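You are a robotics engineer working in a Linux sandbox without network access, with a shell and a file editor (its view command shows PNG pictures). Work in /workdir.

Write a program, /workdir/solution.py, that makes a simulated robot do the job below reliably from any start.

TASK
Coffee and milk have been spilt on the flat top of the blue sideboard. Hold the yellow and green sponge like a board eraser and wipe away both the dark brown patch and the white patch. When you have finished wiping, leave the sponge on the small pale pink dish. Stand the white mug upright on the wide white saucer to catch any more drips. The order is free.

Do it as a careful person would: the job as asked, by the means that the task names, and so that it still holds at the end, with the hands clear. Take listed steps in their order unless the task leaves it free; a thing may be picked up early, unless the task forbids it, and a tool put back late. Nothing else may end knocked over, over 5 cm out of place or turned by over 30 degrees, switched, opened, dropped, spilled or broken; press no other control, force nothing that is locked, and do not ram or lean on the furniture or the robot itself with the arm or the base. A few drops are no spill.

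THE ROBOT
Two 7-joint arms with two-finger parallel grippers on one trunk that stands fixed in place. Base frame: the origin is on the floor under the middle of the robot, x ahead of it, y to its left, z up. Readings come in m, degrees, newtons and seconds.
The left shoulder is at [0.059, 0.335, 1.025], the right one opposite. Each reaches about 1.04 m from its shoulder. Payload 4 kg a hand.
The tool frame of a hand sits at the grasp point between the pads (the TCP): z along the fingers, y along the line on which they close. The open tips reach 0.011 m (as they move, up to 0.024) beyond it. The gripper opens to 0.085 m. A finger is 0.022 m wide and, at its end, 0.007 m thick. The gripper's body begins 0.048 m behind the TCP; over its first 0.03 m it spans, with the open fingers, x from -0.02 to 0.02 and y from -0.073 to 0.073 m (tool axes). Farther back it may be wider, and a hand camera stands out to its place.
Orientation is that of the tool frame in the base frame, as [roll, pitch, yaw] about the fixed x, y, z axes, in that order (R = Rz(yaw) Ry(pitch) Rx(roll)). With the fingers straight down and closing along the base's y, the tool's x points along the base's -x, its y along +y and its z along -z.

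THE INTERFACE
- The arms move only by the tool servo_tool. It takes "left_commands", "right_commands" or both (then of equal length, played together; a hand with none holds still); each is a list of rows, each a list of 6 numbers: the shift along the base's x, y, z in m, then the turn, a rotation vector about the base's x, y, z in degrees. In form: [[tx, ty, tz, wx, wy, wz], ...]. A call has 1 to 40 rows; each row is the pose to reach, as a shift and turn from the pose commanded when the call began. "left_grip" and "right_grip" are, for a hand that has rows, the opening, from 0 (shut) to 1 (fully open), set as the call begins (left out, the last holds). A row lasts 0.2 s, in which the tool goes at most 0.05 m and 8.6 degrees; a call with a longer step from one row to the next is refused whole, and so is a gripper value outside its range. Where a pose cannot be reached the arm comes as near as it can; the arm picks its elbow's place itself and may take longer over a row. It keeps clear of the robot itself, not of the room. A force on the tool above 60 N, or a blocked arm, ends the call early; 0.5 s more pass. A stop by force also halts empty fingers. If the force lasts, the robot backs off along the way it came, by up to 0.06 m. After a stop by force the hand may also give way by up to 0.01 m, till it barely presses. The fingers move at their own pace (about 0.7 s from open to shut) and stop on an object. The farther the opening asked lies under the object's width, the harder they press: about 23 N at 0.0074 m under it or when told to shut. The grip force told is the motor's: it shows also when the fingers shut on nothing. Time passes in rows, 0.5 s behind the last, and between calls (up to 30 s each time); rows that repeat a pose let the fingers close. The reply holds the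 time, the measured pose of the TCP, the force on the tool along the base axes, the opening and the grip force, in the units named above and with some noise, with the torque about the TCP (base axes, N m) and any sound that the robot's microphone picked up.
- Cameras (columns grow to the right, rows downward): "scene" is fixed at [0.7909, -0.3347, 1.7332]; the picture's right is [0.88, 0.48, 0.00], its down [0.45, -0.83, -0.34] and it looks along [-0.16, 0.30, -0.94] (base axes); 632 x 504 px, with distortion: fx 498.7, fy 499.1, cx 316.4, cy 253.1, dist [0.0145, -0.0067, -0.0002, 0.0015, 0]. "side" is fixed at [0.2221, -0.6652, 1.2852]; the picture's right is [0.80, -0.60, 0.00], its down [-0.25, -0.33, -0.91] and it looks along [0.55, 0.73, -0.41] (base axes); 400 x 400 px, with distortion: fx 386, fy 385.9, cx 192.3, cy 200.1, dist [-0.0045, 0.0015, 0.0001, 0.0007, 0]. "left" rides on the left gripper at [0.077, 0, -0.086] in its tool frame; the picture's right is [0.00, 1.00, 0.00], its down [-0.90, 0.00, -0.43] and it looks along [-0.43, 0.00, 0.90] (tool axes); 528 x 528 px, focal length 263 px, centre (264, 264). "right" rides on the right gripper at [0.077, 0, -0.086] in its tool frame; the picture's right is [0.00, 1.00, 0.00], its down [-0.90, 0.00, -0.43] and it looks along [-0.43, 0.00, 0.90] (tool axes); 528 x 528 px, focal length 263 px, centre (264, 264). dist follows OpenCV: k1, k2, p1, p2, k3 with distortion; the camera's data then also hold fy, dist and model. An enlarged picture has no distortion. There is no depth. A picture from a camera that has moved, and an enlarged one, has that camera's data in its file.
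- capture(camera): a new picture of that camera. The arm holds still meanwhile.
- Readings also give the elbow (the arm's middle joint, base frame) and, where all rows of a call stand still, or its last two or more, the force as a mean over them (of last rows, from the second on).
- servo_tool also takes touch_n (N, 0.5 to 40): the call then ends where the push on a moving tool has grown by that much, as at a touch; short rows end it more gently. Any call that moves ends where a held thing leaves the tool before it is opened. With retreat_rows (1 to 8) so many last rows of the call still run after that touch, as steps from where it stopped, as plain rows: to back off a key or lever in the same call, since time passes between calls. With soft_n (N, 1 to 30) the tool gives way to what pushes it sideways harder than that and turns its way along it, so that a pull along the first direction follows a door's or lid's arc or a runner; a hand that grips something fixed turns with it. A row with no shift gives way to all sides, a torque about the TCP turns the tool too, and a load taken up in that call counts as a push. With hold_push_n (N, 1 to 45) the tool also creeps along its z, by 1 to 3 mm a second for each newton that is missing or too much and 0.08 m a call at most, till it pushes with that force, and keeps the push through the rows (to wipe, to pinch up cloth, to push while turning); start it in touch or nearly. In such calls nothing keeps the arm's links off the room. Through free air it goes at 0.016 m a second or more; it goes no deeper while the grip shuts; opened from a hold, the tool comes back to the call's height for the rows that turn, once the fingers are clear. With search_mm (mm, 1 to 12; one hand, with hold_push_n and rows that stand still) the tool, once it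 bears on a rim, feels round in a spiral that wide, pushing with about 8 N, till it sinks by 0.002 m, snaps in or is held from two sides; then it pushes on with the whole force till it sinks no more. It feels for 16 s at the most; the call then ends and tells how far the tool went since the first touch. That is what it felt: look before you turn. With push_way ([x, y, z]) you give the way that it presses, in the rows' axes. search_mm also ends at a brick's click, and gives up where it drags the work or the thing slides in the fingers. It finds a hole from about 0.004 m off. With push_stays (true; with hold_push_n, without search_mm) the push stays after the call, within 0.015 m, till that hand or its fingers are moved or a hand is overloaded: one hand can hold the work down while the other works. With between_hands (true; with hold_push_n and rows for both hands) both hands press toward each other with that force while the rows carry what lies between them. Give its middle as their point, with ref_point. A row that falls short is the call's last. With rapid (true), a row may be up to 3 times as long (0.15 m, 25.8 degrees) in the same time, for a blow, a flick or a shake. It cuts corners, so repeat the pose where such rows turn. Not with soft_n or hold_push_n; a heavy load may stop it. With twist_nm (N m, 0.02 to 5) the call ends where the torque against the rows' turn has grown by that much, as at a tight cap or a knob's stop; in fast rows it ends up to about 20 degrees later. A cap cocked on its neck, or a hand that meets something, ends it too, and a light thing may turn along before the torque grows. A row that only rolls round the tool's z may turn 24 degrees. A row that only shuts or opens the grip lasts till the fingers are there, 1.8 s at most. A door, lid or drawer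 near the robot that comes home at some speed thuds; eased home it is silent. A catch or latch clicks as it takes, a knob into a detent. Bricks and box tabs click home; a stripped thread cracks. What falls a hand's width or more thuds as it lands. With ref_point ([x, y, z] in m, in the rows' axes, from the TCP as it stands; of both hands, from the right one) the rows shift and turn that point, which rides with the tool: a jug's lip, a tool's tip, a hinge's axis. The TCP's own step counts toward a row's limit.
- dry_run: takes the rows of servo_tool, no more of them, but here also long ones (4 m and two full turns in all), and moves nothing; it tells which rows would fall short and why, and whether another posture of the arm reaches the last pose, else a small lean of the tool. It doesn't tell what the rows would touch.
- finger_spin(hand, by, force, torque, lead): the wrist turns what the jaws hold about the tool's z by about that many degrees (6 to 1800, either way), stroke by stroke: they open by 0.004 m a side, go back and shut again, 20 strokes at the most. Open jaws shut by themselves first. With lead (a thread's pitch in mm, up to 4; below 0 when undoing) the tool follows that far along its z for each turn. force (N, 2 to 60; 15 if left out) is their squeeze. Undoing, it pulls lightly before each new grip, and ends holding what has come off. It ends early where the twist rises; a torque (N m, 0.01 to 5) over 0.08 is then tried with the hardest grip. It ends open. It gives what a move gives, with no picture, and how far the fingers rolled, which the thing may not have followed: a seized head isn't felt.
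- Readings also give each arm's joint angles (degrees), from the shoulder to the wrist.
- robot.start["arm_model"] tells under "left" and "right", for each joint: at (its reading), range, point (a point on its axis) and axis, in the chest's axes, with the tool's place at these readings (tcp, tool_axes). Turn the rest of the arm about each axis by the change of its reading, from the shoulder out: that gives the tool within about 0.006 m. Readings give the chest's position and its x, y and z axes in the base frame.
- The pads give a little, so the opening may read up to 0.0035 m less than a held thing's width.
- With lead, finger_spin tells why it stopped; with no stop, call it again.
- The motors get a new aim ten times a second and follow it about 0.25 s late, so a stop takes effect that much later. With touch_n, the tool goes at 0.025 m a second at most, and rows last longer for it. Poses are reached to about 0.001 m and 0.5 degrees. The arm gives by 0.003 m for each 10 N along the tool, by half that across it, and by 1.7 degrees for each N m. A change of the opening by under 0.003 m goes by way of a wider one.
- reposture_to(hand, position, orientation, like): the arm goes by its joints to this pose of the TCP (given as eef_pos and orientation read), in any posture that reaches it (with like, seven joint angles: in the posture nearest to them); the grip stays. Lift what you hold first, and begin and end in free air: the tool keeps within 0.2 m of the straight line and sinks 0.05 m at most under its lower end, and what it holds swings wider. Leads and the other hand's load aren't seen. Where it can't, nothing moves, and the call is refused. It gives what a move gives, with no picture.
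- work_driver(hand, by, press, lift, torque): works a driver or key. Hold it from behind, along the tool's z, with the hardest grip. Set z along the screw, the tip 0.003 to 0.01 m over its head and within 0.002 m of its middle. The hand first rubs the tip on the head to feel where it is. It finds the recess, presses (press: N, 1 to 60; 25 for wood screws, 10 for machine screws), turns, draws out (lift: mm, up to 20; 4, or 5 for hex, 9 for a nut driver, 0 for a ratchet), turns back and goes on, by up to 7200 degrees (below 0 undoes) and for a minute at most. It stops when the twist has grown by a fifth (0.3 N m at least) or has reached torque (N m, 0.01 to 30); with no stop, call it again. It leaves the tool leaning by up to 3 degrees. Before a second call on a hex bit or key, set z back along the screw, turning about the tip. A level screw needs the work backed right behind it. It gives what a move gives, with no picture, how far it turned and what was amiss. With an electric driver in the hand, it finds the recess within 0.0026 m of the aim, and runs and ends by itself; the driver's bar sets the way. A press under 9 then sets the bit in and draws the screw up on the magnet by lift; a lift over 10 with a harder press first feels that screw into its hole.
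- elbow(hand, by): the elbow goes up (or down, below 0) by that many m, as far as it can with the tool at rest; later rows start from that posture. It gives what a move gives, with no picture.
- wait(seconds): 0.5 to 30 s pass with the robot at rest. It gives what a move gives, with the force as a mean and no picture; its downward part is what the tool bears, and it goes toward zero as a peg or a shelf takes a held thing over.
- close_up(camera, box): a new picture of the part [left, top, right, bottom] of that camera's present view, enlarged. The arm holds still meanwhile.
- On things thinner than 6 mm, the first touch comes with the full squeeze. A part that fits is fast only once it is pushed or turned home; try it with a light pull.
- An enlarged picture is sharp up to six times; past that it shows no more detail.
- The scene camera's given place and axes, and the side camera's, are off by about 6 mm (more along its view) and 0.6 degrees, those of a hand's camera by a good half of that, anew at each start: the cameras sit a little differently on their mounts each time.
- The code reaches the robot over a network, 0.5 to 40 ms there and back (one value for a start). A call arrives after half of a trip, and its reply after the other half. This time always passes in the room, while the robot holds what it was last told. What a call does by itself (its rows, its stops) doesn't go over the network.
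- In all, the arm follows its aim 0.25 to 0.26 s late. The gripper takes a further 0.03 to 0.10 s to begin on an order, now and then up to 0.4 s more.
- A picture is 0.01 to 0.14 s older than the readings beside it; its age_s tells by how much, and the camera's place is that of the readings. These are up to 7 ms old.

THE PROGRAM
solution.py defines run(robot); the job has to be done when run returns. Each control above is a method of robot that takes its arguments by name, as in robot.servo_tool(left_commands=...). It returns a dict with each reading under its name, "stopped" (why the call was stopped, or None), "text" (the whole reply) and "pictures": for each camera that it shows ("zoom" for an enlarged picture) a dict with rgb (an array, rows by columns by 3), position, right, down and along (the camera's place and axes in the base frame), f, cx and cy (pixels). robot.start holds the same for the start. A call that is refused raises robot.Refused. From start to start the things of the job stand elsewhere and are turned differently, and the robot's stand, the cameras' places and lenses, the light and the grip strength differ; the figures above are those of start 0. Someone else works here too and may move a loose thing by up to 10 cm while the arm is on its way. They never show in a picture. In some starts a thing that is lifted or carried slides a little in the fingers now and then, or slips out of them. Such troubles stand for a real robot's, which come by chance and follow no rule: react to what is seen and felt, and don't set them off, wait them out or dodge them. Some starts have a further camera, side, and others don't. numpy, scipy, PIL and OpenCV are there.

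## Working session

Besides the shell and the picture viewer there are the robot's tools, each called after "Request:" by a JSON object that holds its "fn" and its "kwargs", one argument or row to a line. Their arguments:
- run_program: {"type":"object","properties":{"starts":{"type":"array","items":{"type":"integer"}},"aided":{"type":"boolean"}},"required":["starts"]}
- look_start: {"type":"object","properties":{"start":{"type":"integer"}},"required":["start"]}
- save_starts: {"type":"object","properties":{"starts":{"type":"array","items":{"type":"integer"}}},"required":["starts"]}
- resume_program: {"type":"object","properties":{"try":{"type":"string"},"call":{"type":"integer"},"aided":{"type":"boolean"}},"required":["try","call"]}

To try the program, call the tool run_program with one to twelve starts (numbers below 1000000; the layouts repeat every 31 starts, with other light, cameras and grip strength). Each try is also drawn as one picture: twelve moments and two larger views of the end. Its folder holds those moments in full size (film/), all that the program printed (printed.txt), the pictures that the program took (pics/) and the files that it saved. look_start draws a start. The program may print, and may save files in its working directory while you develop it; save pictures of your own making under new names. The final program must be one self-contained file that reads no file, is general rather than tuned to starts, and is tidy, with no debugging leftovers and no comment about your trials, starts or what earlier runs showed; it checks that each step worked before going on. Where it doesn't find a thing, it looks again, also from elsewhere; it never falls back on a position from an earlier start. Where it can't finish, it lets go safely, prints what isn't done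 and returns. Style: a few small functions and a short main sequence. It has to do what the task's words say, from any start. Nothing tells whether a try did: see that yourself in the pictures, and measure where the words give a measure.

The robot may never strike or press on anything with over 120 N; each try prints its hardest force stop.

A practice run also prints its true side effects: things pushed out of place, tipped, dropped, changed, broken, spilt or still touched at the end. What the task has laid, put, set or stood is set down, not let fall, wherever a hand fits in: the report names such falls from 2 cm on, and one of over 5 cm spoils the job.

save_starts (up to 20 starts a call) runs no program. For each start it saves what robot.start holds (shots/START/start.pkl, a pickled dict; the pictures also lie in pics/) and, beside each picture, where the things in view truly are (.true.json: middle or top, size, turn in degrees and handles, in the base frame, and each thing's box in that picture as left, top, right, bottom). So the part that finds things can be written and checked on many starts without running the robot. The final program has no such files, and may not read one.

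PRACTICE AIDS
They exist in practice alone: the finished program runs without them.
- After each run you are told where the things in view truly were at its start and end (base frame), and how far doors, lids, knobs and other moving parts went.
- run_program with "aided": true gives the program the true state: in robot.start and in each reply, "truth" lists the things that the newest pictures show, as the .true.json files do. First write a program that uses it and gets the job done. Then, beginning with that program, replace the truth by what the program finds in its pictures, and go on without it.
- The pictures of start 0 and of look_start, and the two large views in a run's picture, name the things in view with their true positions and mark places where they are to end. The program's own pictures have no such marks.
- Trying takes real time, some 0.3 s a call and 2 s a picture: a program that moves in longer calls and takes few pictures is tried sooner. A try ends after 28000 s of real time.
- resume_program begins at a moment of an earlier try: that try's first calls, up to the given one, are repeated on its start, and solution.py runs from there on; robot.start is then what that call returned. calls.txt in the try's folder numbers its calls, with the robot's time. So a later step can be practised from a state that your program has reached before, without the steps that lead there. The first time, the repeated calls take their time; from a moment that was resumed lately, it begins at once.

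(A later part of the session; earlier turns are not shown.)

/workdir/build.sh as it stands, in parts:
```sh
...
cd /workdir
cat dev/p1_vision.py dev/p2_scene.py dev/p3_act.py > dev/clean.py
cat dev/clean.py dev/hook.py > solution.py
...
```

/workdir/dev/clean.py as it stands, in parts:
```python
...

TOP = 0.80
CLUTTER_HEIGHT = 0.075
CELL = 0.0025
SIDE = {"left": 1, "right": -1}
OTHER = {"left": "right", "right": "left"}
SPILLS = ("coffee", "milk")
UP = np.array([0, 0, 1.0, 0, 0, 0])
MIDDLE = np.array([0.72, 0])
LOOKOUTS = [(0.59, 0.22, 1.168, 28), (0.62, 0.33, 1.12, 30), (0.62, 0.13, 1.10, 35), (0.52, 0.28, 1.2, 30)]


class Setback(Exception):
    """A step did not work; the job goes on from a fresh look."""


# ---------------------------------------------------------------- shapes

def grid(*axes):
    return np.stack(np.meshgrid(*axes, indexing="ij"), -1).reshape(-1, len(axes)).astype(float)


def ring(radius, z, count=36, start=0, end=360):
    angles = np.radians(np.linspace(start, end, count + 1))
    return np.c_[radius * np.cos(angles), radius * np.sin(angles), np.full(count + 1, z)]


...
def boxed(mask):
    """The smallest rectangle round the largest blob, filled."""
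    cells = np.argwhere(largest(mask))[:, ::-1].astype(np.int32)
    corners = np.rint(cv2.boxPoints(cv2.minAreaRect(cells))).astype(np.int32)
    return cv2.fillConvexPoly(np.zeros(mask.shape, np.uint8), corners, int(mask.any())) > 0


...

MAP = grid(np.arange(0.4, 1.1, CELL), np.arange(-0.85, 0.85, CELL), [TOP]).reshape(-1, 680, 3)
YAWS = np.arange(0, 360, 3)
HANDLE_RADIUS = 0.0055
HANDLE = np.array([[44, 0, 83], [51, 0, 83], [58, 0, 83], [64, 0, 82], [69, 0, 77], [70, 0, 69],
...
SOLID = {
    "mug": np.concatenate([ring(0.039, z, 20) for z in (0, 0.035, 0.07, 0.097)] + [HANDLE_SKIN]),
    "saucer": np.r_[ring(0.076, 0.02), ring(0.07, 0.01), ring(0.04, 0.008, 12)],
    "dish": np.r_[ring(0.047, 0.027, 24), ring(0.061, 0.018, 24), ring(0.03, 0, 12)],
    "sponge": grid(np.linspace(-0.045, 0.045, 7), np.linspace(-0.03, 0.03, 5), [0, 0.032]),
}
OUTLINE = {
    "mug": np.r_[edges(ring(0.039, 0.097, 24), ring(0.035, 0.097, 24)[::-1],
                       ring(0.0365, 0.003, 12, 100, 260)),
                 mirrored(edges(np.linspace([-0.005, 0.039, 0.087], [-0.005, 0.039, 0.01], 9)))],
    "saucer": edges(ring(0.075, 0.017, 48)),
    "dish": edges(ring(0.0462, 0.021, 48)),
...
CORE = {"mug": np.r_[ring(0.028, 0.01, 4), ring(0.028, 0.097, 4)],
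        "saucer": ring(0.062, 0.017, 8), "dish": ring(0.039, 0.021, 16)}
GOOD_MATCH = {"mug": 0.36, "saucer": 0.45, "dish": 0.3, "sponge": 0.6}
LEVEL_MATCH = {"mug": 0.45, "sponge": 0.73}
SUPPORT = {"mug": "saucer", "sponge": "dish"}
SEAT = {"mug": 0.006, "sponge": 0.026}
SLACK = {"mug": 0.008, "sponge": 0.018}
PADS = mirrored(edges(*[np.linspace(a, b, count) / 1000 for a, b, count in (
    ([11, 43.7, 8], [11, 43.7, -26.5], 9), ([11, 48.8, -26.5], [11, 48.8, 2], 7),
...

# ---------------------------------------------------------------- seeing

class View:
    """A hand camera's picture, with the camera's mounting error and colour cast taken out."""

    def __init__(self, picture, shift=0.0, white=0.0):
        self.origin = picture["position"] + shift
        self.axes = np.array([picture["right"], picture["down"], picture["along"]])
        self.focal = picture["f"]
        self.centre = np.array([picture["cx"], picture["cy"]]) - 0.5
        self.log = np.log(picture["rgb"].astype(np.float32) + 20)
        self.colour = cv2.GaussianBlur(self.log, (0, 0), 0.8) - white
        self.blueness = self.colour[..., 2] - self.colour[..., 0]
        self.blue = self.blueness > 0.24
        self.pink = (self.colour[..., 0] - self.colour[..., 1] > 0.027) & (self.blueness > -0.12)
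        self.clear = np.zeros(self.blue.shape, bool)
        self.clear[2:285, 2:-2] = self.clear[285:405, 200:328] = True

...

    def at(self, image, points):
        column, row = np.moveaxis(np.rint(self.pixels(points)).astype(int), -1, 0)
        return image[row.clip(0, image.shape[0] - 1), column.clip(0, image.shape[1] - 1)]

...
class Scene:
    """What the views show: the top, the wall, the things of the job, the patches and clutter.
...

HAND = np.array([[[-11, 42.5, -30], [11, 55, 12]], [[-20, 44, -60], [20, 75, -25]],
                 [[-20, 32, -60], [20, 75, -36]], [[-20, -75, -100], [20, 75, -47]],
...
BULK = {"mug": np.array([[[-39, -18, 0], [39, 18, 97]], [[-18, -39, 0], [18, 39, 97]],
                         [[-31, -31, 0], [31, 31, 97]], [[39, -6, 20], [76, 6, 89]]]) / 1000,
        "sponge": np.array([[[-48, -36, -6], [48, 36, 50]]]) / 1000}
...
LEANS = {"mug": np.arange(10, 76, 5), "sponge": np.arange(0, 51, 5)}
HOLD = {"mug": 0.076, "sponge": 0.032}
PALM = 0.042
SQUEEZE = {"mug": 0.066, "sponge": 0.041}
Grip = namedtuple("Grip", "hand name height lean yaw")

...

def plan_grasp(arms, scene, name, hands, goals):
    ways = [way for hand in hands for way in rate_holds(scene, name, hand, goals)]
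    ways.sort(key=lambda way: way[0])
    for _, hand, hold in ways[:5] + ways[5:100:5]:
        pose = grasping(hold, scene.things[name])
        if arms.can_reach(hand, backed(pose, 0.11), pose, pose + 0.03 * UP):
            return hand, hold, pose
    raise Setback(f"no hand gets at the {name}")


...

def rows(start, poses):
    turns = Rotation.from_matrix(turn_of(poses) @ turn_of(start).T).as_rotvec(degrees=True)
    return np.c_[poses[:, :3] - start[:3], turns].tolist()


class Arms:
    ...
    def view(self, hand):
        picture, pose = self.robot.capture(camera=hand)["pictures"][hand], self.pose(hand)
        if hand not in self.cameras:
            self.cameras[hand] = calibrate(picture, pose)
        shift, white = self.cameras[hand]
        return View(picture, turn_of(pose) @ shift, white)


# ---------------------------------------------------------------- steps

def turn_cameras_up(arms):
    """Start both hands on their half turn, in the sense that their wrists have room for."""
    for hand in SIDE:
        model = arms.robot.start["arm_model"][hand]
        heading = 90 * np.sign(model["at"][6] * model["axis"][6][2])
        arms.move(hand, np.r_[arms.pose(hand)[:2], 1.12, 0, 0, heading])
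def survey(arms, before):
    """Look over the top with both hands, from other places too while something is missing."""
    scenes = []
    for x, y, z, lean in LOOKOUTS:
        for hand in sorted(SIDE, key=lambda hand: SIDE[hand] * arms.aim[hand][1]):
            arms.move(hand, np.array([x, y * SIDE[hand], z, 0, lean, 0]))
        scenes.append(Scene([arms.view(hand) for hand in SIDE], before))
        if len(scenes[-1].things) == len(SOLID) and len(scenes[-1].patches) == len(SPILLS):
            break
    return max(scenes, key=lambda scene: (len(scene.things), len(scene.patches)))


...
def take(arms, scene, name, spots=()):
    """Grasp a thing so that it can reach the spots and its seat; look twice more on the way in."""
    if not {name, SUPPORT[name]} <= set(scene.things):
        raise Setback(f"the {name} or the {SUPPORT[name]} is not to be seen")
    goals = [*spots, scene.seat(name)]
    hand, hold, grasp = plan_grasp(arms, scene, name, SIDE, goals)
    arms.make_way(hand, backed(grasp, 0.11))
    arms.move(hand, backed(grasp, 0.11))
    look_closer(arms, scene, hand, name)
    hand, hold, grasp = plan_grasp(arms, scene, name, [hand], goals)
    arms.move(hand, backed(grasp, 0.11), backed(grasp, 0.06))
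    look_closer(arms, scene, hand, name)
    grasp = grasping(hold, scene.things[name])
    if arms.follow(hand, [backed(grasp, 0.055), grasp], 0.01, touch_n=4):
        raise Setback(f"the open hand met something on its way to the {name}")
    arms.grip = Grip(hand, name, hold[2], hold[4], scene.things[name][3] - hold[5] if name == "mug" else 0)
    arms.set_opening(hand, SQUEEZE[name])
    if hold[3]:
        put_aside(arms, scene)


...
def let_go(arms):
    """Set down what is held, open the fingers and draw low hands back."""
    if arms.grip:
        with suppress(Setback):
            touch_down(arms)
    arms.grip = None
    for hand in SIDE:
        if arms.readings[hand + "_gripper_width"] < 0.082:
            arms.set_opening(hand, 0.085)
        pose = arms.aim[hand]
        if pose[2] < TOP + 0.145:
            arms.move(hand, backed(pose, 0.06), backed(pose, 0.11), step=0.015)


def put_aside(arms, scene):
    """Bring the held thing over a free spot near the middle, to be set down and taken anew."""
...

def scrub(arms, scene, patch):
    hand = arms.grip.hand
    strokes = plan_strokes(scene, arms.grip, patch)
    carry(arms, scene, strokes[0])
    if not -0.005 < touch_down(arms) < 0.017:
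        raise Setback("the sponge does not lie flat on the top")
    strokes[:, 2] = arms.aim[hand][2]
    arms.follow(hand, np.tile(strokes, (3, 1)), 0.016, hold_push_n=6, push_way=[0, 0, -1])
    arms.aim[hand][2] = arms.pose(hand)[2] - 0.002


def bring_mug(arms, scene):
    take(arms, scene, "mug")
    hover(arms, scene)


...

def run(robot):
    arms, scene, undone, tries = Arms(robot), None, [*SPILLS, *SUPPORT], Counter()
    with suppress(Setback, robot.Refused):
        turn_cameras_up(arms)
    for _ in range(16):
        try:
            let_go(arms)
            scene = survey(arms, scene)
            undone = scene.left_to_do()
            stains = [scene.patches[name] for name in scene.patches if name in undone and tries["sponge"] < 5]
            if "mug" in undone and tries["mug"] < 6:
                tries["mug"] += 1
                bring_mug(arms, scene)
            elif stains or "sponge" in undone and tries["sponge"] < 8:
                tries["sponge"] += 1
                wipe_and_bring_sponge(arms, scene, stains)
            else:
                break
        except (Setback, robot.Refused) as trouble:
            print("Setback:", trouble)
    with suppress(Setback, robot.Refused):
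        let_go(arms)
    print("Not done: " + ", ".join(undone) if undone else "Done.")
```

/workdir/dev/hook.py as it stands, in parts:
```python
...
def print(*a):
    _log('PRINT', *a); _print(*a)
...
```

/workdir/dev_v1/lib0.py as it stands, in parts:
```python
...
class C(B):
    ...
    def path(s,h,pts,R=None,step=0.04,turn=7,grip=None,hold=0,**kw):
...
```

View /workdir/runs/016_start138/film.png

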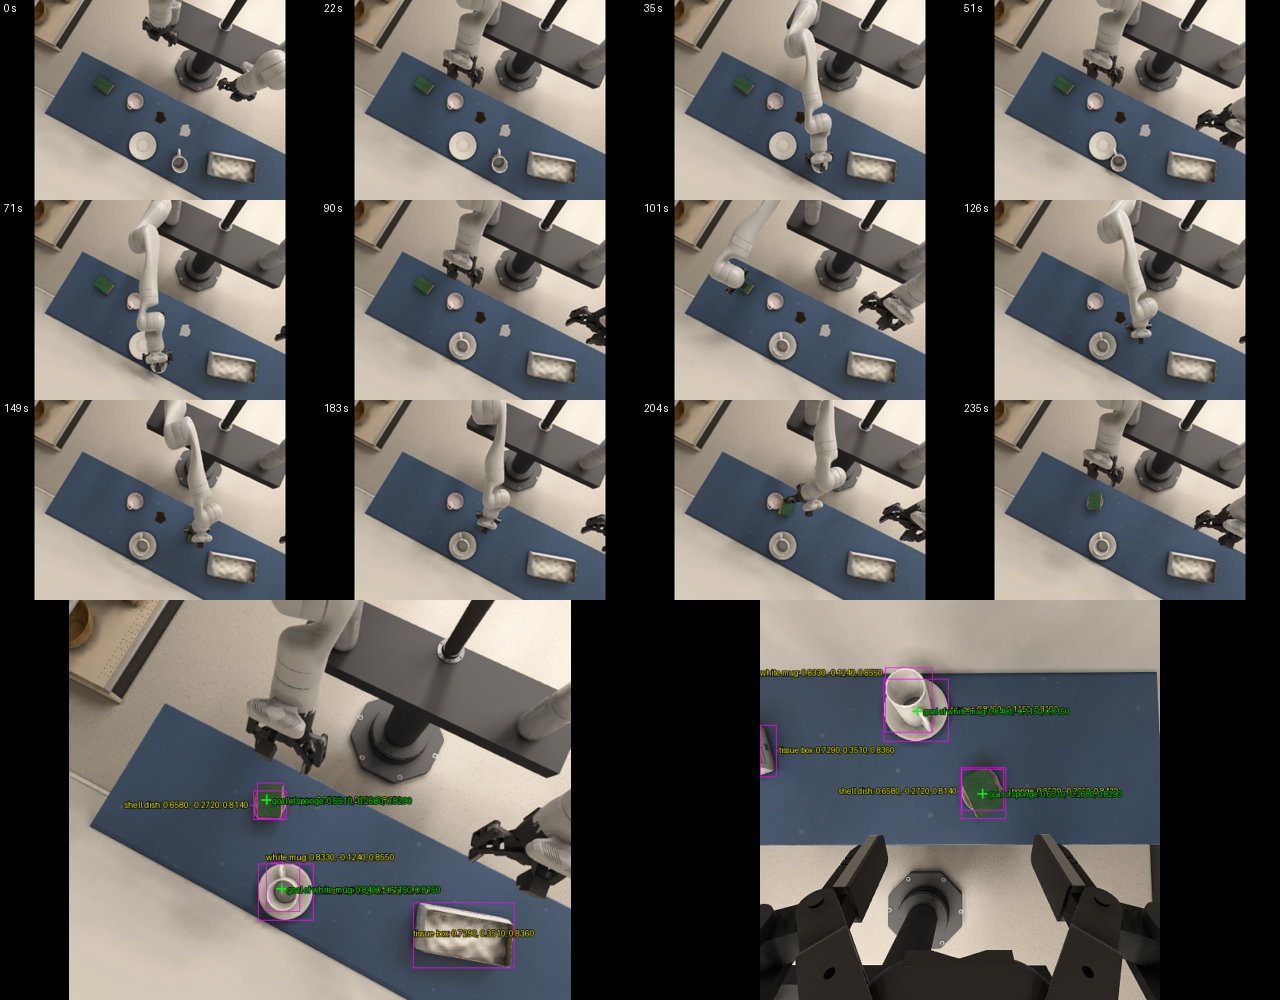

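```bash
cd /workdir && grep -E "^< survey|locate|view [0-9]|PRINT|touch_down|^< plan_seat|^       (dish|sponge)" runs/016_start131/log.txt | cut -c1-250 | tail -90
```

```text
    locate mug True [  0.849   0.087   0.8   144.      0.      0.   ]
    view 7 onge[0.69,-0.251,0.816] dish[0.887,-0.227,0.814,79.0,0]  mug[0.835,0.095,0.849,144.0,3] ucer[0.867,-0.002,0.822,-35.0,25]  box[0.729,0.451,0.836,-72.0,0]
    locate mug True [  0.849   0.086   0.8   144.      0.      0.   ]
< plan_seat 0.0s [  0.869  -0.009   0.882   0.     40.    -20.   ]
    view 8 onge[0.69,-0.251,0.816] dish[0.887,-0.227,0.814,79.0,0]  mug[0.853,-0.001,0.876,152.0,4] ucer[0.868,-0.009,0.81,-39.0,0]  box[0.729,0.451,0.836,-72.0,0]
    locate saucer True [ 0.866 -0.013  0.8   52.382  0.     0.   ]
> touch_down
< touch_down 0.0s 0.009000000000000008
    view 9 onge[0.69,-0.251,0.816] dish[0.887,-0.227,0.814,79.0,0]  mug[0.857,-0.002,0.855,152.0,0] ucer[0.868,-0.009,0.81,-39.0,0]  box[0.729,0.451,0.836,-72.0,0]
    view 10 onge[0.69,-0.251,0.816] dish[0.887,-0.227,0.814,79.0,0]  mug[0.857,-0.002,0.855,152.0,0] ucer[0.868,-0.009,0.81,-39.0,0]  box[0.729,0.451,0.836,-72.0,0]
       sponge [  0.716  -0.401   0.61  177.222  -0.     -0.   ] -0.00
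       sponge [  0.688  -0.253   0.799 -65.658  -0.     -0.   ] 0.83
    locate sponge True [  0.688  -0.253   0.8   -65.658  -0.     -0.   ]
    locate saucer True [ 0.867 -0.008  0.8   39.951  0.     0.   ]
    locate mug True [  0.872  -0.01    0.806 150.      0.      0.   ]
       dish [  0.887  -0.232   0.8   -58.955   0.      0.   ] 0.76
       dish [ 0.885 -0.238  0.8   -4.417  0.     0.   ] 0.77
    locate dish True [ 0.886 -0.235  0.8   -4.417  0.     0.   ]
< survey 1.8s ({'saucer': array([ 0.867, -0.008,  0.8  , 39.951,  0.   ,  0.   ]), 'dish': array([ 0.886, -0.235,  0.8  , -4.417,  0.   ,  0.   ]), 'sponge': array([  0.688,  -0.253,   0.8  , -65.658,  -0.   ,  -0.   ]), 'mug': array([  0.872,  -0.01
    view 11 onge[0.69,-0.251,0.816] dish[0.887,-0.227,0.814,79.0,0]  mug[0.857,-0.002,0.855,152.0,0] ucer[0.868,-0.009,0.81,-39.0,0]  box[0.729,0.451,0.836,-72.0,0]
       sponge [  0.688  -0.25    0.805 -66.073  -0.     -0.   ] 0.94
    locate sponge True [  0.688  -0.25    0.8   -66.073  -0.     -0.   ]
    view 12 onge[0.69,-0.251,0.816] dish[0.887,-0.227,0.814,79.0,0]  mug[0.857,-0.002,0.855,152.0,0] ucer[0.868,-0.009,0.81,-39.0,0]  box[0.729,0.451,0.836,-72.0,0]
       sponge [  0.689  -0.25    0.805 113.798  -0.     -0.   ] 0.94
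    locate sponge True [  0.689  -0.25    0.8   113.798  -0.     -0.   ]
> touch_down
< touch_down 0.0s 0.006899999999999906
> touch_down
< touch_down 0.0s 0.007399999999999962
< plan_seat 0.0s [ 0.886 -0.235  0.858  0.    35.     0.   ]
PRINT drop sponge at 0.030 lift 0.045
PRINT Setback: the sponge is not in the fingers
    view 13 onge[0.866,-0.21,0.842] dish[0.887,-0.227,0.814,79.0,0]  mug[0.857,-0.002,0.855,152.0,0] ucer[0.868,-0.009,0.81,-39.0,0]  box[0.729,0.451,0.836,-72.0,0]
    view 14 onge[0.866,-0.21,0.842] dish[0.887,-0.227,0.814,79.0,0]  mug[0.857,-0.002,0.855,152.0,0] ucer[0.868,-0.009,0.81,-39.0,0]  box[0.729,0.451,0.836,-72.0,0]
       sponge [ 0.885 -0.228  0.791 -2.945 -0.    -0.   ] -0.76
       sponge [ 0.861 -0.213  0.831  2.097 -0.    -0.   ] 0.93
    locate sponge True [ 0.861 -0.213  0.826  2.097 -0.    -0.   ]
    locate saucer True [  0.867  -0.008   0.8   -42.118   0.      0.   ]
    locate mug True [  0.872  -0.01    0.806 153.      0.      0.   ]
       dish [  0.883  -0.215   0.8   -58.562   0.      0.   ] 0.41
       dish [ 0.886 -0.237  0.8   -3.946  0.     0.   ] 0.59
    locate dish True [ 0.886 -0.237  0.8   -3.946  0.     0.   ]
< survey 1.2s ({'saucer': array([  0.867,  -0.008,   0.8  , -42.118,   0.   ,   0.   ]), 'dish': array([ 0.886, -0.237,  0.8  , -3.946,  0.   ,  0.   ]), 'sponge': array([ 0.861, -0.213,  0.826,  2.097, -0.   , -0.   ]), 'mug': array([  0.872,  -0.01
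    view 15 onge[0.866,-0.21,0.842] dish[0.887,-0.227,0.814,79.0,0]  mug[0.857,-0.002,0.855,152.0,0] ucer[0.868,-0.009,0.81,-39.0,0]  box[0.729,0.451,0.836,-72.0,0]
       sponge [ 0.863 -0.211  0.832  1.937 -0.    -0.   ] 0.95
    locate sponge True [ 0.863 -0.211  0.826  1.937 -0.    -0.   ]
    view 16 onge[0.866,-0.21,0.842] dish[0.887,-0.227,0.814,79.0,0]  mug[0.857,-0.002,0.855,152.0,0] ucer[0.868,-0.009,0.81,-39.0,0]  box[0.729,0.451,0.836,-72.0,0]
       sponge [ 0.865 -0.211  0.83   2.045 -0.    -0.   ] 0.93
    locate sponge True [ 0.865 -0.211  0.826  2.045 -0.    -0.   ]
< plan_seat 0.0s [ 0.886 -0.237  0.858  0.    40.     0.   ]
    view 17 onge[0.89,-0.239,0.855] dish[0.888,-0.227,0.814,79.0,0]  mug[0.857,-0.002,0.855,152.0,0] ucer[0.868,-0.009,0.81,-39.0,0]  box[0.729,0.451,0.836,-72.0,0]
       dish [  0.884  -0.221   0.8   -49.738   0.      0.   ] 0.62
    locate dish True [  0.884  -0.221   0.8   -49.738   0.      0.   ]
> touch_down
< touch_down 0.0s 0.02969999999999995
    view 18 onge[0.888,-0.239,0.842] dish[0.888,-0.227,0.814,79.0,0]  mug[0.857,-0.002,0.855,152.0,0] ucer[0.868,-0.009,0.81,-39.0,0]  box[0.729,0.451,0.836,-72.0,0]
    view 19 onge[0.888,-0.239,0.842] dish[0.888,-0.227,0.814,79.0,0]  mug[0.857,-0.002,0.855,152.0,0] ucer[0.868,-0.009,0.81,-39.0,0]  box[0.729,0.451,0.836,-72.0,0]
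       sponge [ 0.961 -0.331  0.705 -3.261 -0.    -0.   ] -0.00
       sponge [ 0.882 -0.242  0.832 -1.112 -0.    -0.   ] 0.87
    locate sponge True [ 0.882 -0.242  0.826 -1.112 -0.    -0.   ]
    locate saucer True [ 0.867 -0.008  0.8   40.014  0.     0.   ]
    locate mug True [  0.872  -0.01    0.806 150.      0.      0.   ]
       dish [  0.881  -0.22    0.8   -59.024   0.      0.   ] 0.48
       dish [ 0.88  -0.239  0.8   -4.448  0.     0.   ] 0.29
    locate dish True [  0.881  -0.22    0.8   -59.024   0.      0.   ]
< survey 1.6s ({'saucer': array([ 0.867, -0.008,  0.8  , 40.014,  0.   ,  0.   ]), 'dish': array([  0.881,  -0.22 ,   0.8  , -59.024,   0.   ,   0.   ]), 'sponge': array([ 0.882, -0.242,  0.826, -1.112, -0.   , -0.   ]), 'mug': array([  0.872,  -0.01
    view 20 onge[0.888,-0.239,0.842] dish[0.888,-0.227,0.814,79.0,0]  mug[0.857,-0.002,0.855,152.0,0] ucer[0.868,-0.009,0.81,-39.0,0]  box[0.729,0.451,0.836,-72.0,0]
       sponge [ 0.885 -0.24   0.833 -1.602 -0.    -0.   ] 0.92
    locate sponge True [ 0.885 -0.24   0.826 -1.602 -0.    -0.   ]
    view 21 onge[0.888,-0.239,0.842] dish[0.888,-0.227,0.814,79.0,0]  mug[0.857,-0.002,0.855,152.0,0] ucer[0.868,-0.009,0.81,-39.0,0]  box[0.729,0.451,0.836,-72.0,0]
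       sponge [ 0.887 -0.24   0.831 -1.712 -0.    -0.   ] 0.92
    locate sponge True [ 0.887 -0.24   0.826 -1.712 -0.    -0.   ]
< plan_seat 0.0s [ 0.881 -0.22   0.858  0.    40.     0.   ]
    view 22 onge[0.886,-0.219,0.854] dish[0.888,-0.227,0.814,79.0,0]  mug[0.857,-0.002,0.855,152.0,0] ucer[0.868,-0.009,0.81,-39.0,0]  box[0.729,0.451,0.836,-72.0,0]
       dish [  0.885  -0.219   0.8   -50.766   0.      0.   ] 0.52
    locate dish True [  0.885  -0.219   0.8   -50.766   0.      0.   ]
> touch_down
< touch_down 0.0s 0.03139999999999987
    view 23 onge[0.883,-0.22,0.842] dish[0.888,-0.227,0.814,79.0,0]  mug[0.857,-0.002,0.855,152.0,0] ucer[0.868,-0.009,0.81,-39.0,0]  box[0.729,0.451,0.836,-72.0,0]
    view 24 onge[0.883,-0.22,0.842] dish[0.888,-0.227,0.814,79.0,0]  mug[0.857,-0.002,0.855,152.0,0] ucer[0.868,-0.009,0.81,-39.0,0]  box[0.729,0.451,0.836,-72.0,0]
       sponge [ 0.924 -0.268  0.754 -2.806 -0.    -0.   ] -0.00
       sponge [ 0.879 -0.223  0.83   1.192 -0.    -0.   ] 0.81
    locate sponge True [ 0.879 -0.223  0.826  1.192 -0.    -0.   ]
    locate saucer True [ 0.867 -0.008  0.8   39.952  0.     0.   ]
    locate mug True [  0.872  -0.01    0.806 153.      0.      0.   ]
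       dish [  0.88   -0.216   0.8   -58.898   0.      0.   ] 0.37
       dish [ 0.888 -0.238  0.8   -4.094  0.     0.   ] 0.50
    locate dish True [ 0.888 -0.238  0.8   -4.094  0.     0.   ]
< survey 1.5s ({'saucer': array([ 0.867, -0.008,  0.8  , 39.952,  0.   ,  0.   ]), 'dish': array([ 0.888, -0.238,  0.8  , -4.094,  0.   ,  0.   ]), 'sponge': array([ 0.879, -0.223,  0.826,  1.192, -0.   , -0.   ]), 'mug': array([  0.872,  -0.01 ,   0
PRINT Done.
```

```bash
cd /workdir && cat dev/t_seat.py dev/vw.py && python3 dev/t_seat.py 010 2>&1 | tail -12; python3 dev/t_seat.py 012 2>&1 | tail -13; awk 'length>110{print FILENAME": "FNR": "length}' dev/clean.py; python3 -m pyflakes dev/clean.py 2>&1 | head
```

```text
import sys,glob; sys.path.insert(0,'/workdir/dev')
from summ import *
for r in sorted(r for p in sys.argv[1:] for r in glob.glob(f'/workdir/runs/{p}*')):
    name=r.split('/')[-1]; V=views(name); sc=Scene(V[-2:]); c=body(V[-1].truth); t=sc.things
    f=lambda a,b:'%4.1f/%4.1f'%(distance(t[a],t[b])*1e3,distance(c[a],c[b])*1e3) if a in t and b in t else 'missing'
    print(name,'mug est/true',f('mug','saucer'),'sponge',f('sponge','dish'),'z %.3f'%t['sponge'][2],{n:round(float(distance(t[n],c[n])*1e3),1) for n in t})
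import sys,pickle; sys.path.insert(0,'/workdir'); sys.path.insert(0,'/workdir/dev')
from clean import *
from montage import montage
np.set_printoptions(precision=3,suppress=True,linewidth=220)
def views(run):
    R=pickle.load(open(f'/workdir/runs/{run}/views.pkl','rb')); out=[]
    for r in R:
        v=View(r['picture'],r['shift'],r['white']); v.rgb=r['picture']['rgb']; v.truth=r['truth']; out.append(v)
    return out
def crop(v,P,r,size=400):
    u=v.pixels(np.array(P,float)); k=v.focal*r/np.linalg.norm(np.array(P)-v.origin)
    M=np.array([[size/(2*k),0,-(u[0]-k)*size/(2*k)],[0,size/(2*k),-(u[1]-k)*size/(2*k)]])
    return cv2.warpAffine(v.rgb,M,(size,size),flags=cv2.INTER_CUBIC)
if __name__=='__main__':
    V=views(sys.argv[1]); ids=[int(a) for a in sys.argv[2:]] or range(len(V))
    montage([V[i].rgb for i in ids],'/workdir/m0.png',4 if len(ids)<=12 else 6,None if len(ids)<=3 else (420 if len(ids)<=12 else 300),list(ids))
010_start1 mug est/true  3.2/ 0.7 sponge  5.6/ 3.7 z 0.826 {'sponge': 1.6, 'saucer': 1.6, 'mug': 2.4, 'dish': 2.4}
010_start10 mug est/true  1.9/ 2.0 sponge  6.1/ 9.1 z 0.826 {'sponge': 5.2, 'saucer': 3.7, 'mug': 3.7, 'dish': 10.0}
010_start12 mug est/true  1.5/ 3.6 sponge  5.4/ 4.9 z 0.826 {'sponge': 3.8, 'saucer': 3.4, 'mug': 1.7, 'dish': 4.5}
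010_start17 mug est/true  5.4/ 7.8 sponge  6.7/ 7.3 z 0.826 {'sponge': 2.3, 'saucer': 5.7, 'mug': 3.8, 'dish': 2.9}
010_start3 mug est/true  2.6/ 1.8 sponge  4.6/ 2.6 z 0.826 {'sponge': 1.1, 'saucer': 2.1, 'mug': 3.1, 'dish': 8.0}
010_start4 mug est/true  3.5/ 3.7 sponge 12.6/11.6 z 0.826 {'sponge': 4.4, 'saucer': 3.2, 'mug': 4.5, 'dish': 6.2}
010_start6 mug est/true  2.7/ 3.0 sponge  5.0/ 0.6 z 0.826 {'sponge': 1.5, 'saucer': 3.8, 'mug': 4.3, 'dish': 5.6}
010_start7 mug est/true  1.7/ 1.8 sponge  9.9/ 0.9 z 0.826 {'sponge': 1.1, 'saucer': 2.1, 'mug': 2.5, 'dish': 10.9}
010_start8 mug est/true  2.4/ 3.9 sponge  5.2/ 4.0 z 0.826 {'sponge': 4.7, 'saucer': 1.7, 'mug': 3.6, 'dish': 13.4}
010_start9 mug est/true  3.1/ 5.1 sponge  4.1/ 1.6 z 0.826 {'sponge': 2.5, 'saucer': 2.0, 'mug': 0.5, 'dish': 7.5}
012_start102 mug est/true  1.9/ 2.4 sponge  4.9/ 2.5 z 0.826 {'sponge': 1.8, 'saucer': 1.9, 'mug': 3.4, 'dish': 9.0}
012_start44 mug est/true  0.5/ 0.5 sponge  6.1/ 0.3 z 0.826 {'sponge': 1.9, 'saucer': 1.1, 'mug': 1.8, 'dish': 6.6}
012_start45 mug est/true 16.8/12.4 sponge  4.3/ 1.8 z 0.826 {'sponge': 1.9, 'saucer': 0.8, 'mug': 8.3, 'dish': 4.7}
012_start46 mug est/true  2.4/ 4.0 sponge  6.2/ 6.5 z 0.826 {'sponge': 3.1, 'saucer': 3.5, 'mug': 3.0, 'dish': 6.0}
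012_start47 mug est/true  1.2/ 1.5 sponge  5.6/ 1.4 z 0.826 {'sponge': 2.3, 'saucer': 0.8, 'mug': 0.6, 'dish': 8.5}
012_start49 mug est/true  1.8/ 1.5 sponge  3.7/ 4.0 z 0.826 {'sponge': 0.6, 'saucer': 0.9, 'mug': 1.1, 'dish': 2.8}
012_start50 mug est/true  6.6/ 9.7 sponge  8.6/ 6.0 z 0.826 {'sponge': 1.3, 'saucer': 0.7, 'mug': 3.8, 'dish': 1.4}
012_start62 mug est/true  1.0/ 2.4 sponge 11.4/ 3.5 z 0.826 {'sponge': 1.3, 'saucer': 1.5, 'mug': 1.6, 'dish': 8.9}
012_start64 mug est/true  2.9/ 2.9 sponge  7.7/ 3.9 z 0.826 {'sponge': 2.8, 'saucer': 3.1, 'mug': 3.4, 'dish': 7.4}
012_start67 mug est/true  1.2/ 1.8 sponge  8.6/ 5.3 z 0.826 {'sponge': 2.5, 'saucer': 1.5, 'mug': 0.4, 'dish': 5.5}
012_start73 mug est/true  1.2/ 1.7 sponge  3.6/ 0.5 z 0.826 {'sponge': 2.1, 'saucer': 2.0, 'mug': 4.1, 'dish': 6.2}
012_start94 mug est/true  4.3/ 6.4 sponge 13.5/ 4.0 z 0.826 {'sponge': 4.2, 'saucer': 6.0, 'mug': 4.1, 'dish': 11.1}
python3.13: No module named pyflakes
```

```bash
cd /workdir && mkdir -p dev_v2 && cp dev/p1_vision.py dev/p2_scene.py dev/p3_act.py dev/clean.py dev_v2/ && python3 - <<'EOF'
import re
def sub(path, pairs):
    s = open(path).read()
    for a, b in pairs:
        assert s.count(a) == 1, (path, a, s.count(a))
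        s = s.replace(a, b)
    open(path, 'w').write(s)

sub('dev/p1_vision.py', [
('''TOP = 0.80
CLUTTER_HEIGHT = 0.075
CELL = 0.0025
SIDE = {"left": 1, "right": -1}
OTHER = {"left": "right", "right": "left"}
SPILLS = ("coffee", "milk")
UP = np.array([0, 0, 1.0, 0, 0, 0])
MIDDLE = np.array([0.72, 0])
LOOKOUTS = [(0.59, 0.22, 1.168, 28), (0.62, 0.33, 1.12, 30), (0.62, 0.13, 1.10, 35), (0.52, 0.28, 1.2, 30)]
''',
'''SIDE = {"left": 1, "right": -1}
OTHER = {"left": "right", "right": "left"}
SPILLS = ("coffee", "milk")
SUPPORT = {"mug": "saucer", "sponge": "dish"}
SEAT = {"mug": 0.006, "sponge": 0.026}      # how high its support holds a thing above the top
SLACK = {"mug": 0.008, "sponge": 0.018}     # how far from its support's middle it may end
TOP = 0.80                                  # the height of the sideboard
CLUTTER_HEIGHT = 0.075                      # the height allowed for whatever else stands on it
CELL = 0.0025                               # the grain of the map of the top
MIDDLE = np.array([0.72, 0])                # where both hands reach well
UP = np.array([0, 0, 1.0, 0, 0, 0])
'''),
('''def ring(radius''', '''def ring(radius'''),
('''def grid(*axes):
''', '''def grid(*axes):
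    """All combinations of the values, one to a row."""
'''),
('''MAP = grid(np.arange(0.4, 1.1, CELL), np.arange(-0.85, 0.85, CELL), [TOP]).reshape(-1, 680, 3)
YAWS = np.arange(0, 360, 3)
HANDLE_RADIUS''', '''MAP = np.dstack(np.meshgrid(np.arange(0.4, 1.1, CELL), np.arange(-0.85, 0.85, CELL), TOP, indexing="ij"))
YAWS = np.arange(0, 360, 3)

# The things in their own axes. SOLID: points all round them. OUTLINE: the edges that a camera
# sees from -x. CORE: points that lie well within them.
HANDLE_RADIUS'''),
('''GOOD_MATCH = {"mug": 0.36, "saucer": 0.45, "dish": 0.3, "sponge": 0.6}
LEVEL_MATCH = {"mug": 0.45, "sponge": 0.73}
SUPPORT = {"mug": "saucer", "sponge": "dish"}
SEAT = {"mug": 0.006, "sponge": 0.026}
SLACK = {"mug": 0.008, "sponge": 0.018}
PADS =''', '''
# The edges of the open pads in tool axes.
PADS ='''),
('''# ---------------------------------------------------------------- seeing

''', '''# ---------------------------------------------------------------- seeing

GOOD_MATCH = {"mug": 0.36, "saucer": 0.45, "dish": 0.3, "sponge": 0.6}      # below: not found
LEVEL_MATCH = {"mug": 0.45, "sponge": 0.73}                                 # below: it may lean


'''),
('''        self.clear = np.zeros(self.blue.shape, bool)
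''', '''        self.clear = np.zeros(self.blue.shape, bool)    # what the fingers leave free
'''),
('''    def at(self, image, points):
''', '''    def at(self, image, points):
        """The image's values where the points are seen."""
'''),
])

sub('dev/p3_act.py', [
('''HAND = np.array([[[-11''', '''# Boxes as two corners: HAND in tool axes from the finger to the wrist, BULK in a load's own axes.
HAND = np.array([[[-11'''),
('''HOLD = {"mug": 0.076, "sponge": 0.032}
PALM = 0.042
SQUEEZE = {"mug": 0.066, "sponge": 0.041}
''', '''HOLD = {"mug": 0.076, "sponge": 0.032}      # the grasp point's height above the thing's foot
SQUEEZE = {"mug": 0.066, "sponge": 0.041}   # the opening that holds the thing firmly
PALM = 0.042                                # how far behind the grasp point the mug's rim may reach
'''),
('''def plan_grasp(arms, scene, name, hands, goals):
''', '''def plan_grasp(arms, scene, name, hands, goals):
    """The cheapest hold that an arm reaches, as (hand, hold, the hand's pose)."""
'''),
('''def rows(start, poses):
''', '''def rows(start, poses):
    """The poses as rows for servo_tool."""
'''),
('''# ---------------------------------------------------------------- steps

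''', '''# ---------------------------------------------------------------- steps

# Poses to look from, as (x, y to the hand's own side, z, lean).
LOOKOUTS = [(0.59, 0.22, 1.168, 28), (0.62, 0.33, 1.12, 30), (0.62, 0.13, 1.10, 35), (0.52, 0.28, 1.2, 30)]


'''),
('''        scenes.append(Scene([arms.view(hand) for hand in SIDE], before))
        if len(scenes[-1].things) == len(SOLID) and len(scenes[-1].patches) == len(SPILLS):
            break
    return max''', '''        with suppress(Setback):
            scenes.append(Scene([arms.view(hand) for hand in SIDE], before))
            if len(scenes[-1].things) == len(SOLID) and len(scenes[-1].patches) == len(SPILLS):
                break
    if not scenes:
        raise Setback("the hand cameras give no usable view of the top")
    return max'''),
('''    if hold[3]:
        put_aside(arms, scene)
''', '''    if hold[3]:     # a twisted hold only serves to fetch the thing out of a tight place
        put_aside(arms, scene)
'''),
('''def scrub(arms, scene, patch):
''', '''def scrub(arms, scene, patch):
    """Press the sponge flat on the top and rub it to and fro across the patch."""
'''),
('''def bring_mug(arms, scene):
''', '''def bring_mug(arms, scene):
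    """Take the mug and end with it over the saucer."""
'''),
('''def run(robot):
''', '''def run(robot):
    """Set down what is held, look at what is left to do, do the next part, till nothing is left."""
'''),
])
EOF
./build.sh && python3 - <<'EOF'
import sys; sys.path.insert(0,'/workdir/dev')
import clean, importlib.util, numpy as np
spec=importlib.util.spec_from_file_location('old','/workdir/dev_v2/clean.py'); old=importlib.util.module_from_spec(spec); spec.loader.exec_module(old)
print(clean.MAP.shape, old.MAP.shape, np.abs(clean.MAP-old.MAP).max())
print(clean.boxed(np.zeros((10,10),bool)).sum())
import ast
src=open('/workdir/dev/clean.py').read(); t=ast.parse(src)
names=[n.id for n in ast.walk(t) if isinstance(n,ast.Name)]+[n.attr for n in ast.walk(t) if isinstance(n,ast.Attribute)]
from collections import Counter
C=Counter(names)
print('unused defs',[n.name for n in ast.walk(t) if isinstance(n,(ast.FunctionDef,ast.ClassDef)) and not C[n.name]])
print('once',[k for k,v in C.items() if v==1 and k.isupper()])
print('longest',sorted(((n.end_lineno-n.lineno+1,n.name) for n in ast.walk(t) if isinstance(n,ast.FunctionDef)),reverse=True)[:8])
print(max(map(len,src.split('\n'))))
EOF
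```

```text
787 dev/clean.py
(280, 680, 3) (280, 680, 3) 0.0
0
unused defs ['run', '__init__', '__init__', '__init__']
once []
longest [(24, 'run'), (22, 'locate'), (22, 'find_sponge'), (19, 'take'), (17, 'sort_rest'), (17, 'hover'), (17, '__init__'), (16, 'plan_strokes')]
110
```

Request:
{"fn": "run_program", "kwargs": {
  "starts": [155,157,160,161,163,164,166,167,170,172,173,174],
  "aided": true
}}

```text
start 155: the program ran to its end; ended at 201 s after 78 calls; force stops 0; side effects: none; picture: runs/017_start155/film.png
truly, at the start (base frame, m): sponge middle [0.684, -0.175, 0.816]; shell dish middle [0.831, -0.313, 0.814], turned 166.0 degrees; white mug middle [0.842, 0.133, 0.849], turned 102.0 degrees; saucer middle [0.851, -0.111, 0.81], turned 156.0 degrees
truly, at the end (base frame, m): sponge middle [0.84, -0.311, 0.842]; shell dish middle [0.831, -0.313, 0.814], turned 166.0 degrees; white mug middle [0.838, -0.097, 0.855], turned 139.0 degrees; saucer middle [0.851, -0.111, 0.81], turned 156.0 degrees; tissue box middle [0.729, 0.401, 0.836], turned -72.0 degrees
truly, parts that move: top wrapping sideboard drawer slides from 0 (shut) to 308 (open) mm: 0 at the start, 0 to 0 on the way, 0 at the end; middle wrapping sideboard drawer slides from 0 (shut) to 308 (open) mm: 0 at the start, 0 to 0 on the way, 0 at the end
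Setback: the mug is not in the fingers
Done.

start 157: the program ran to its end; ended at 177 s after 69 calls; force stops 0; side effects: none; picture: runs/017_start157/film.png
truly, at the start (base frame, m): sponge middle [0.654, -0.171, 0.816]; shell dish middle [0.658, -0.302, 0.814], turned 31.0 degrees; white mug middle [0.885, 0.322, 0.849], turned -84.0 degrees; saucer middle [0.83, 0.073, 0.81], turned -8.0 degrees
truly, at the end (base frame, m): sponge middle [0.649, -0.307, 0.842]; shell dish middle [0.658, -0.302, 0.814], turned 31.0 degrees; white mug middle [0.841, 0.053, 0.855], turned -72.0 degrees; saucer middle [0.83, 0.073, 0.81], turned -8.0 degrees; tissue box middle [0.729, 0.401, 0.836], turned -72.0 degrees
truly, parts that move: top wrapping sideboard drawer slides from 0 (shut) to 308 (open) mm: 0 at the start, 0 to 0 on the way, 0 at the end; middle wrapping sideboard drawer slides from 0 (shut) to 308 (open) mm: 0 at the start, 0 to 0 on the way, 0 at the end
Done.

start 160: the program ran to its end; ended at 171 s after 71 calls; force stops 0; side effects: none; picture: runs/017_start160/film.png
truly, at the start (base frame, m): sponge middle [0.665, -0.257, 0.816]; shell dish middle [0.853, -0.124, 0.814], turned 162.0 degrees; white mug middle [0.838, 0.247, 0.849], turned 32.0 degrees; saucer middle [0.835, 0.075, 0.81], turned 89.0 degrees; tissue box middle [0.729, 0.452, 0.836], turned -72.0 degrees
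truly, at the end (base frame, m): sponge middle [0.859, -0.127, 0.842]; shell dish middle [0.853, -0.124, 0.814], turned 162.0 degrees; white mug middle [0.853, 0.076, 0.855], turned 2.0 degrees; saucer middle [0.835, 0.075, 0.81], turned 89.0 degrees; tissue box middle [0.729, 0.452, 0.836], turned -72.0 degrees
Done.

start 161: the program ran to its end; ended at 194 s after 73 calls; force stops 0; side effects: none; picture: runs/017_start161/film.png
truly, at the start (base frame, m): sponge middle [0.752, -0.225, 0.816]; shell dish middle [0.823, -0.424, 0.814], turned -59.0 degrees; white mug middle [0.84, 0.16, 0.849], turned 109.0 degrees; saucer middle [0.924, -0.159, 0.81], turned -161.0 degrees; tissue box middle [0.779, 0.401, 0.836], turned -72.0 degrees
truly, at the end (base frame, m): sponge middle [0.82, -0.416, 0.842]; shell dish middle [0.823, -0.424, 0.814], turned -59.0 degrees; white mug middle [0.932, -0.143, 0.855], turned 69.0 degrees; saucer middle [0.924, -0.159, 0.81], turned -161.0 degrees; tissue box middle [0.779, 0.401, 0.836], turned -72.0 degrees
truly, parts that move: top wrapping sideboard drawer slides from 0 (shut) to 308 (open) mm: 0 at the start, 0 to 0 on the way, 0 at the end
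Setback: the mug is no longer where it was
Done.

start 163: the program ran to its end; ended at 174 s after 61 calls; force stops 0; side effects: none; picture: runs/017_start163/film.png
truly, at the start (base frame, m): sponge middle [0.673, -0.242, 0.816]; shell dish middle [0.842, -0.347, 0.814], turned -113.0 degrees; white mug middle [0.87, 0.209, 0.849], turned -145.0 degrees; saucer middle [0.85, -0.117, 0.81], turned 4.0 degrees
truly, at the end (base frame, m): sponge middle [0.848, -0.342, 0.842]; shell dish middle [0.842, -0.347, 0.814], turned -113.0 degrees; white mug middle [0.835, -0.112, 0.855], turned 160.0 degrees; saucer middle [0.85, -0.117, 0.81], turned 4.0 degrees; tissue box middle [0.729, 0.451, 0.836], turned -72.0 degrees
truly, parts that move: top wrapping sideboard drawer slides from 0 (shut) to 308 (open) mm: 0 at the start, 0 to 0 on the way, 0 at the end; right wrapping sideboard door turns from 0 (shut) to 108 (open) degrees: 0 at the start, 0 to 0 on the way, 0 at the end; middle wrapping sideboard drawer slides from 0 (shut) to 308 (open) mm: 0 at the start, 0 to 0 on the way, 0 at the end
Done.

start 164: the program ran to its end; ended at 186 s after 72 calls; force stops 0; side effects: none; picture: runs/017_start164/film.png
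truly, at the start (base frame, m): sponge middle [0.588, -0.314, 0.816]; shell dish middle [0.872, -0.34, 0.814], turned 19.0 degrees; white mug middle [0.904, 0.402, 0.849], turned 106.0 degrees; saucer middle [0.835, 0.142, 0.81], turned -126.0 degrees; tissue box middle [0.729, 0.452, 0.836], turned -72.0 degrees; top wrapping sideboard drawer middle [0.674, 0.1, 0.63], slid to 0.0 (shut 0.0, open 0.308)
truly, at the end (base frame, m): sponge middle [0.864, -0.342, 0.842]; shell dish middle [0.872, -0.34, 0.814], turned 19.0 degrees; white mug middle [0.825, 0.155, 0.855], turned 139.0 degrees; saucer middle [0.835, 0.142, 0.81], turned -126.0 degrees; tissue box middle [0.729, 0.452, 0.836], turned -72.0 degrees
truly, parts that move: top wrapping sideboard drawer slides from 0 (shut) to 308 (open) mm: 0 at the start, 0 to 0 on the way, 0 at the end; right wrapping sideboard door turns from 0 (shut) to 108 (open) degrees: 0 at the start, 0 to 0 on the way, 0 at the end
Setback: the mug is no longer where it was
Done.

start 166: the program ran to its end; ended at 170 s after 70 calls; force stops 0; side effects: none; picture: runs/017_start166/film.png
truly, at the start (base frame, m): sponge middle [0.85, -0.135, 0.816]; shell dish middle [0.795, -0.315, 0.814], turned 60.0 degrees; white mug middle [0.818, 0.247, 0.849], turned 178.0 degrees; saucer middle [0.893, 0.063, 0.81], turned -40.0 degrees
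truly, at the end (base frame, m): sponge middle [0.795, -0.324, 0.842]; shell dish middle [0.795, -0.315, 0.814], turned 60.0 degrees; white mug middle [0.876, 0.065, 0.855], turned 174.0 degrees; saucer middle [0.893, 0.063, 0.81], turned -40.0 degrees
truly, parts that move: top wrapping sideboard drawer slides from 0 (shut) to 308 (open) mm: 0 at the start, 0 to 0 on the way, 0 at the end
Done.

start 167: the program ran to its end; ended at 167 s after 63 calls; force stops 0; side effects: none; picture: runs/017_start167/film.png
truly, at the start (base frame, m): sponge middle [0.694, -0.254, 0.816]; shell dish middle [0.945, -0.166, 0.814], turned -49.0 degrees; white mug middle [0.941, 0.173, 0.849], turned 164.0 degrees; saucer middle [0.918, 0.019, 0.81], turned -172.0 degrees
truly, at the end (base frame, m): sponge middle [0.941, -0.162, 0.842]; shell dish middle [0.945, -0.166, 0.814], turned -49.0 degrees; white mug middle [0.902, 0.025, 0.855], turned 154.0 degrees; saucer middle [0.918, 0.019, 0.81], turned -172.0 degrees; tissue box middle [0.779, 0.401, 0.836], turned -72.0 degrees
truly, parts that move: top wrapping sideboard drawer slides from 0 (shut) to 308 (open) mm: 0 at the start, 0 to 0 on the way, 0 at the end; right wrapping sideboard door turns from 0 (shut) to 108 (open) degrees: 0 at the start, 0 to 0 on the way, 0 at the end
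Done.

start 170: the program ran to its end; ended at 181 s after 69 calls; force stops 0; side effects: none; picture: runs/017_start170/film.png
truly, at the start (base frame, m): sponge middle [0.575, -0.158, 0.816]; shell dish middle [0.745, -0.439, 0.814], turned -155.0 degrees; white mug middle [0.889, 0.216, 0.849], turned 76.0 degrees; saucer middle [0.838, -0.057, 0.81], turned -82.0 degrees; tissue box middle [0.729, 0.401, 0.836], turned -72.0 degrees; top wrapping sideboard drawer middle [0.674, 0.05, 0.63], slid to 0.0 (shut 0.0, open 0.308)
truly, at the end (base frame, m): sponge middle [0.757, -0.432, 0.842]; shell dish middle [0.745, -0.439, 0.814], turned -155.0 degrees; white mug middle [0.859, -0.048, 0.855], turned 21.0 degrees; saucer middle [0.838, -0.057, 0.81], turned -82.0 degrees; tissue box middle [0.729, 0.401, 0.836], turned -72.0 degrees
truly, parts that move: top wrapping sideboard drawer slides from 0 (shut) to 308 (open) mm: 0 at the start, 0 to 0 on the way, 0 at the end; middle wrapping sideboard drawer slides from 0 (shut) to 308 (open) mm: 0 at the start, 0 to 0 on the way, 0 at the end
Done.

start 172: the program ran to its end; ended at 193 s after 71 calls; force stops 0; side effects: none; picture: runs/017_start172/film.png
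truly, at the start (base frame, m): sponge middle [0.778, -0.454, 0.816]; shell dish middle [0.754, -0.256, 0.814], turned 28.0 degrees; white mug middle [0.911, 0.133, 0.849], turned 147.0 degrees; saucer middle [0.921, -0.117, 0.81], turned -96.0 degrees
truly, at the end (base frame, m): sponge middle [0.748, -0.26, 0.842]; shell dish middle [0.754, -0.256, 0.814], turned 28.0 degrees; white mug middle [0.91, -0.104, 0.855], turned 129.0 degrees; saucer middle [0.921, -0.117, 0.81], turned -96.0 degrees; tissue box middle [0.779, 0.351, 0.836], turned -72.0 degrees
truly, parts that move: top wrapping sideboard drawer slides from 0 (shut) to 308 (open) mm: 0 at the start, 0 to 0 on the way, 0 at the end; right wrapping sideboard door turns from 0 (shut) to 108 (open) degrees: 0 at the start, 0 to 0 on the way, 0 at the end
Setback: stopped in row 3 (left hand): the arm was blocked; the commanded pose is now the measured one
Done.

start 173: the program ran to its end; ended at 174 s after 63 calls; force stops 0; side effects: none; picture: runs/017_start173/film.png
truly, at the start (base frame, m): sponge middle [0.65, -0.326, 0.816]; shell dish middle [0.842, -0.251, 0.814], turned 32.0 degrees; white mug middle [0.849, 0.111, 0.849], turned -11.0 degrees; saucer middle [0.83, -0.03, 0.81], turned 180.0 degrees
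truly, at the end (base frame, m): sponge middle [0.84, -0.25, 0.842]; shell dish middle [0.842, -0.251, 0.814], turned 32.0 degrees; white mug middle [0.848, -0.036, 0.855], turned -26.0 degrees; saucer middle [0.83, -0.03, 0.81], turned 180.0 degrees; tissue box middle [0.729, 0.401, 0.836], turned -72.0 degrees
truly, parts that move: top wrapping sideboard drawer slides from 0 (shut) to 308 (open) mm: 0 at the start, 0 to 0 on the way, 0 at the end; right wrapping sideboard door turns from 0 (shut) to 108 (open) degrees: 0 at the start, 0 to 0 on the way, 0 at the end; middle wrapping sideboard drawer slides from 0 (shut) to 308 (open) mm: 0 at the start, 0 to 0 on the way, 0 at the end
Done.

start 174: the program ran to its end; ended at 169 s after 62 calls; force stops 0; side effects: none; picture: runs/017_start174/film.png
truly, at the start (base frame, m): sponge middle [0.598, -0.187, 0.816]; shell dish middle [0.785, -0.241, 0.814], turned -3.0 degrees; white mug middle [0.901, 0.354, 0.849], turned 116.0 degrees; saucer middle [0.85, 0.084, 0.81], turned -167.0 degrees
truly, at the end (base frame, m): sponge middle [0.777, -0.241, 0.842]; shell dish middle [0.785, -0.241, 0.814], turned -3.0 degrees; white mug middle [0.846, 0.1, 0.855], turned 110.0 degrees; saucer middle [0.85, 0.084, 0.81], turned -167.0 degrees; tissue box middle [0.729, 0.402, 0.836], turned -72.0 degrees
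truly, parts that move: top wrapping sideboard drawer slides from 0 (shut) to 308 (open) mm: 0 at the start, 0 to 0 on the way, 0 at the end; middle wrapping sideboard drawer slides from 0 (shut) to 308 (open) mm: 0 at the start, 0 to 0 on the way, 0 at the end
Done.
```

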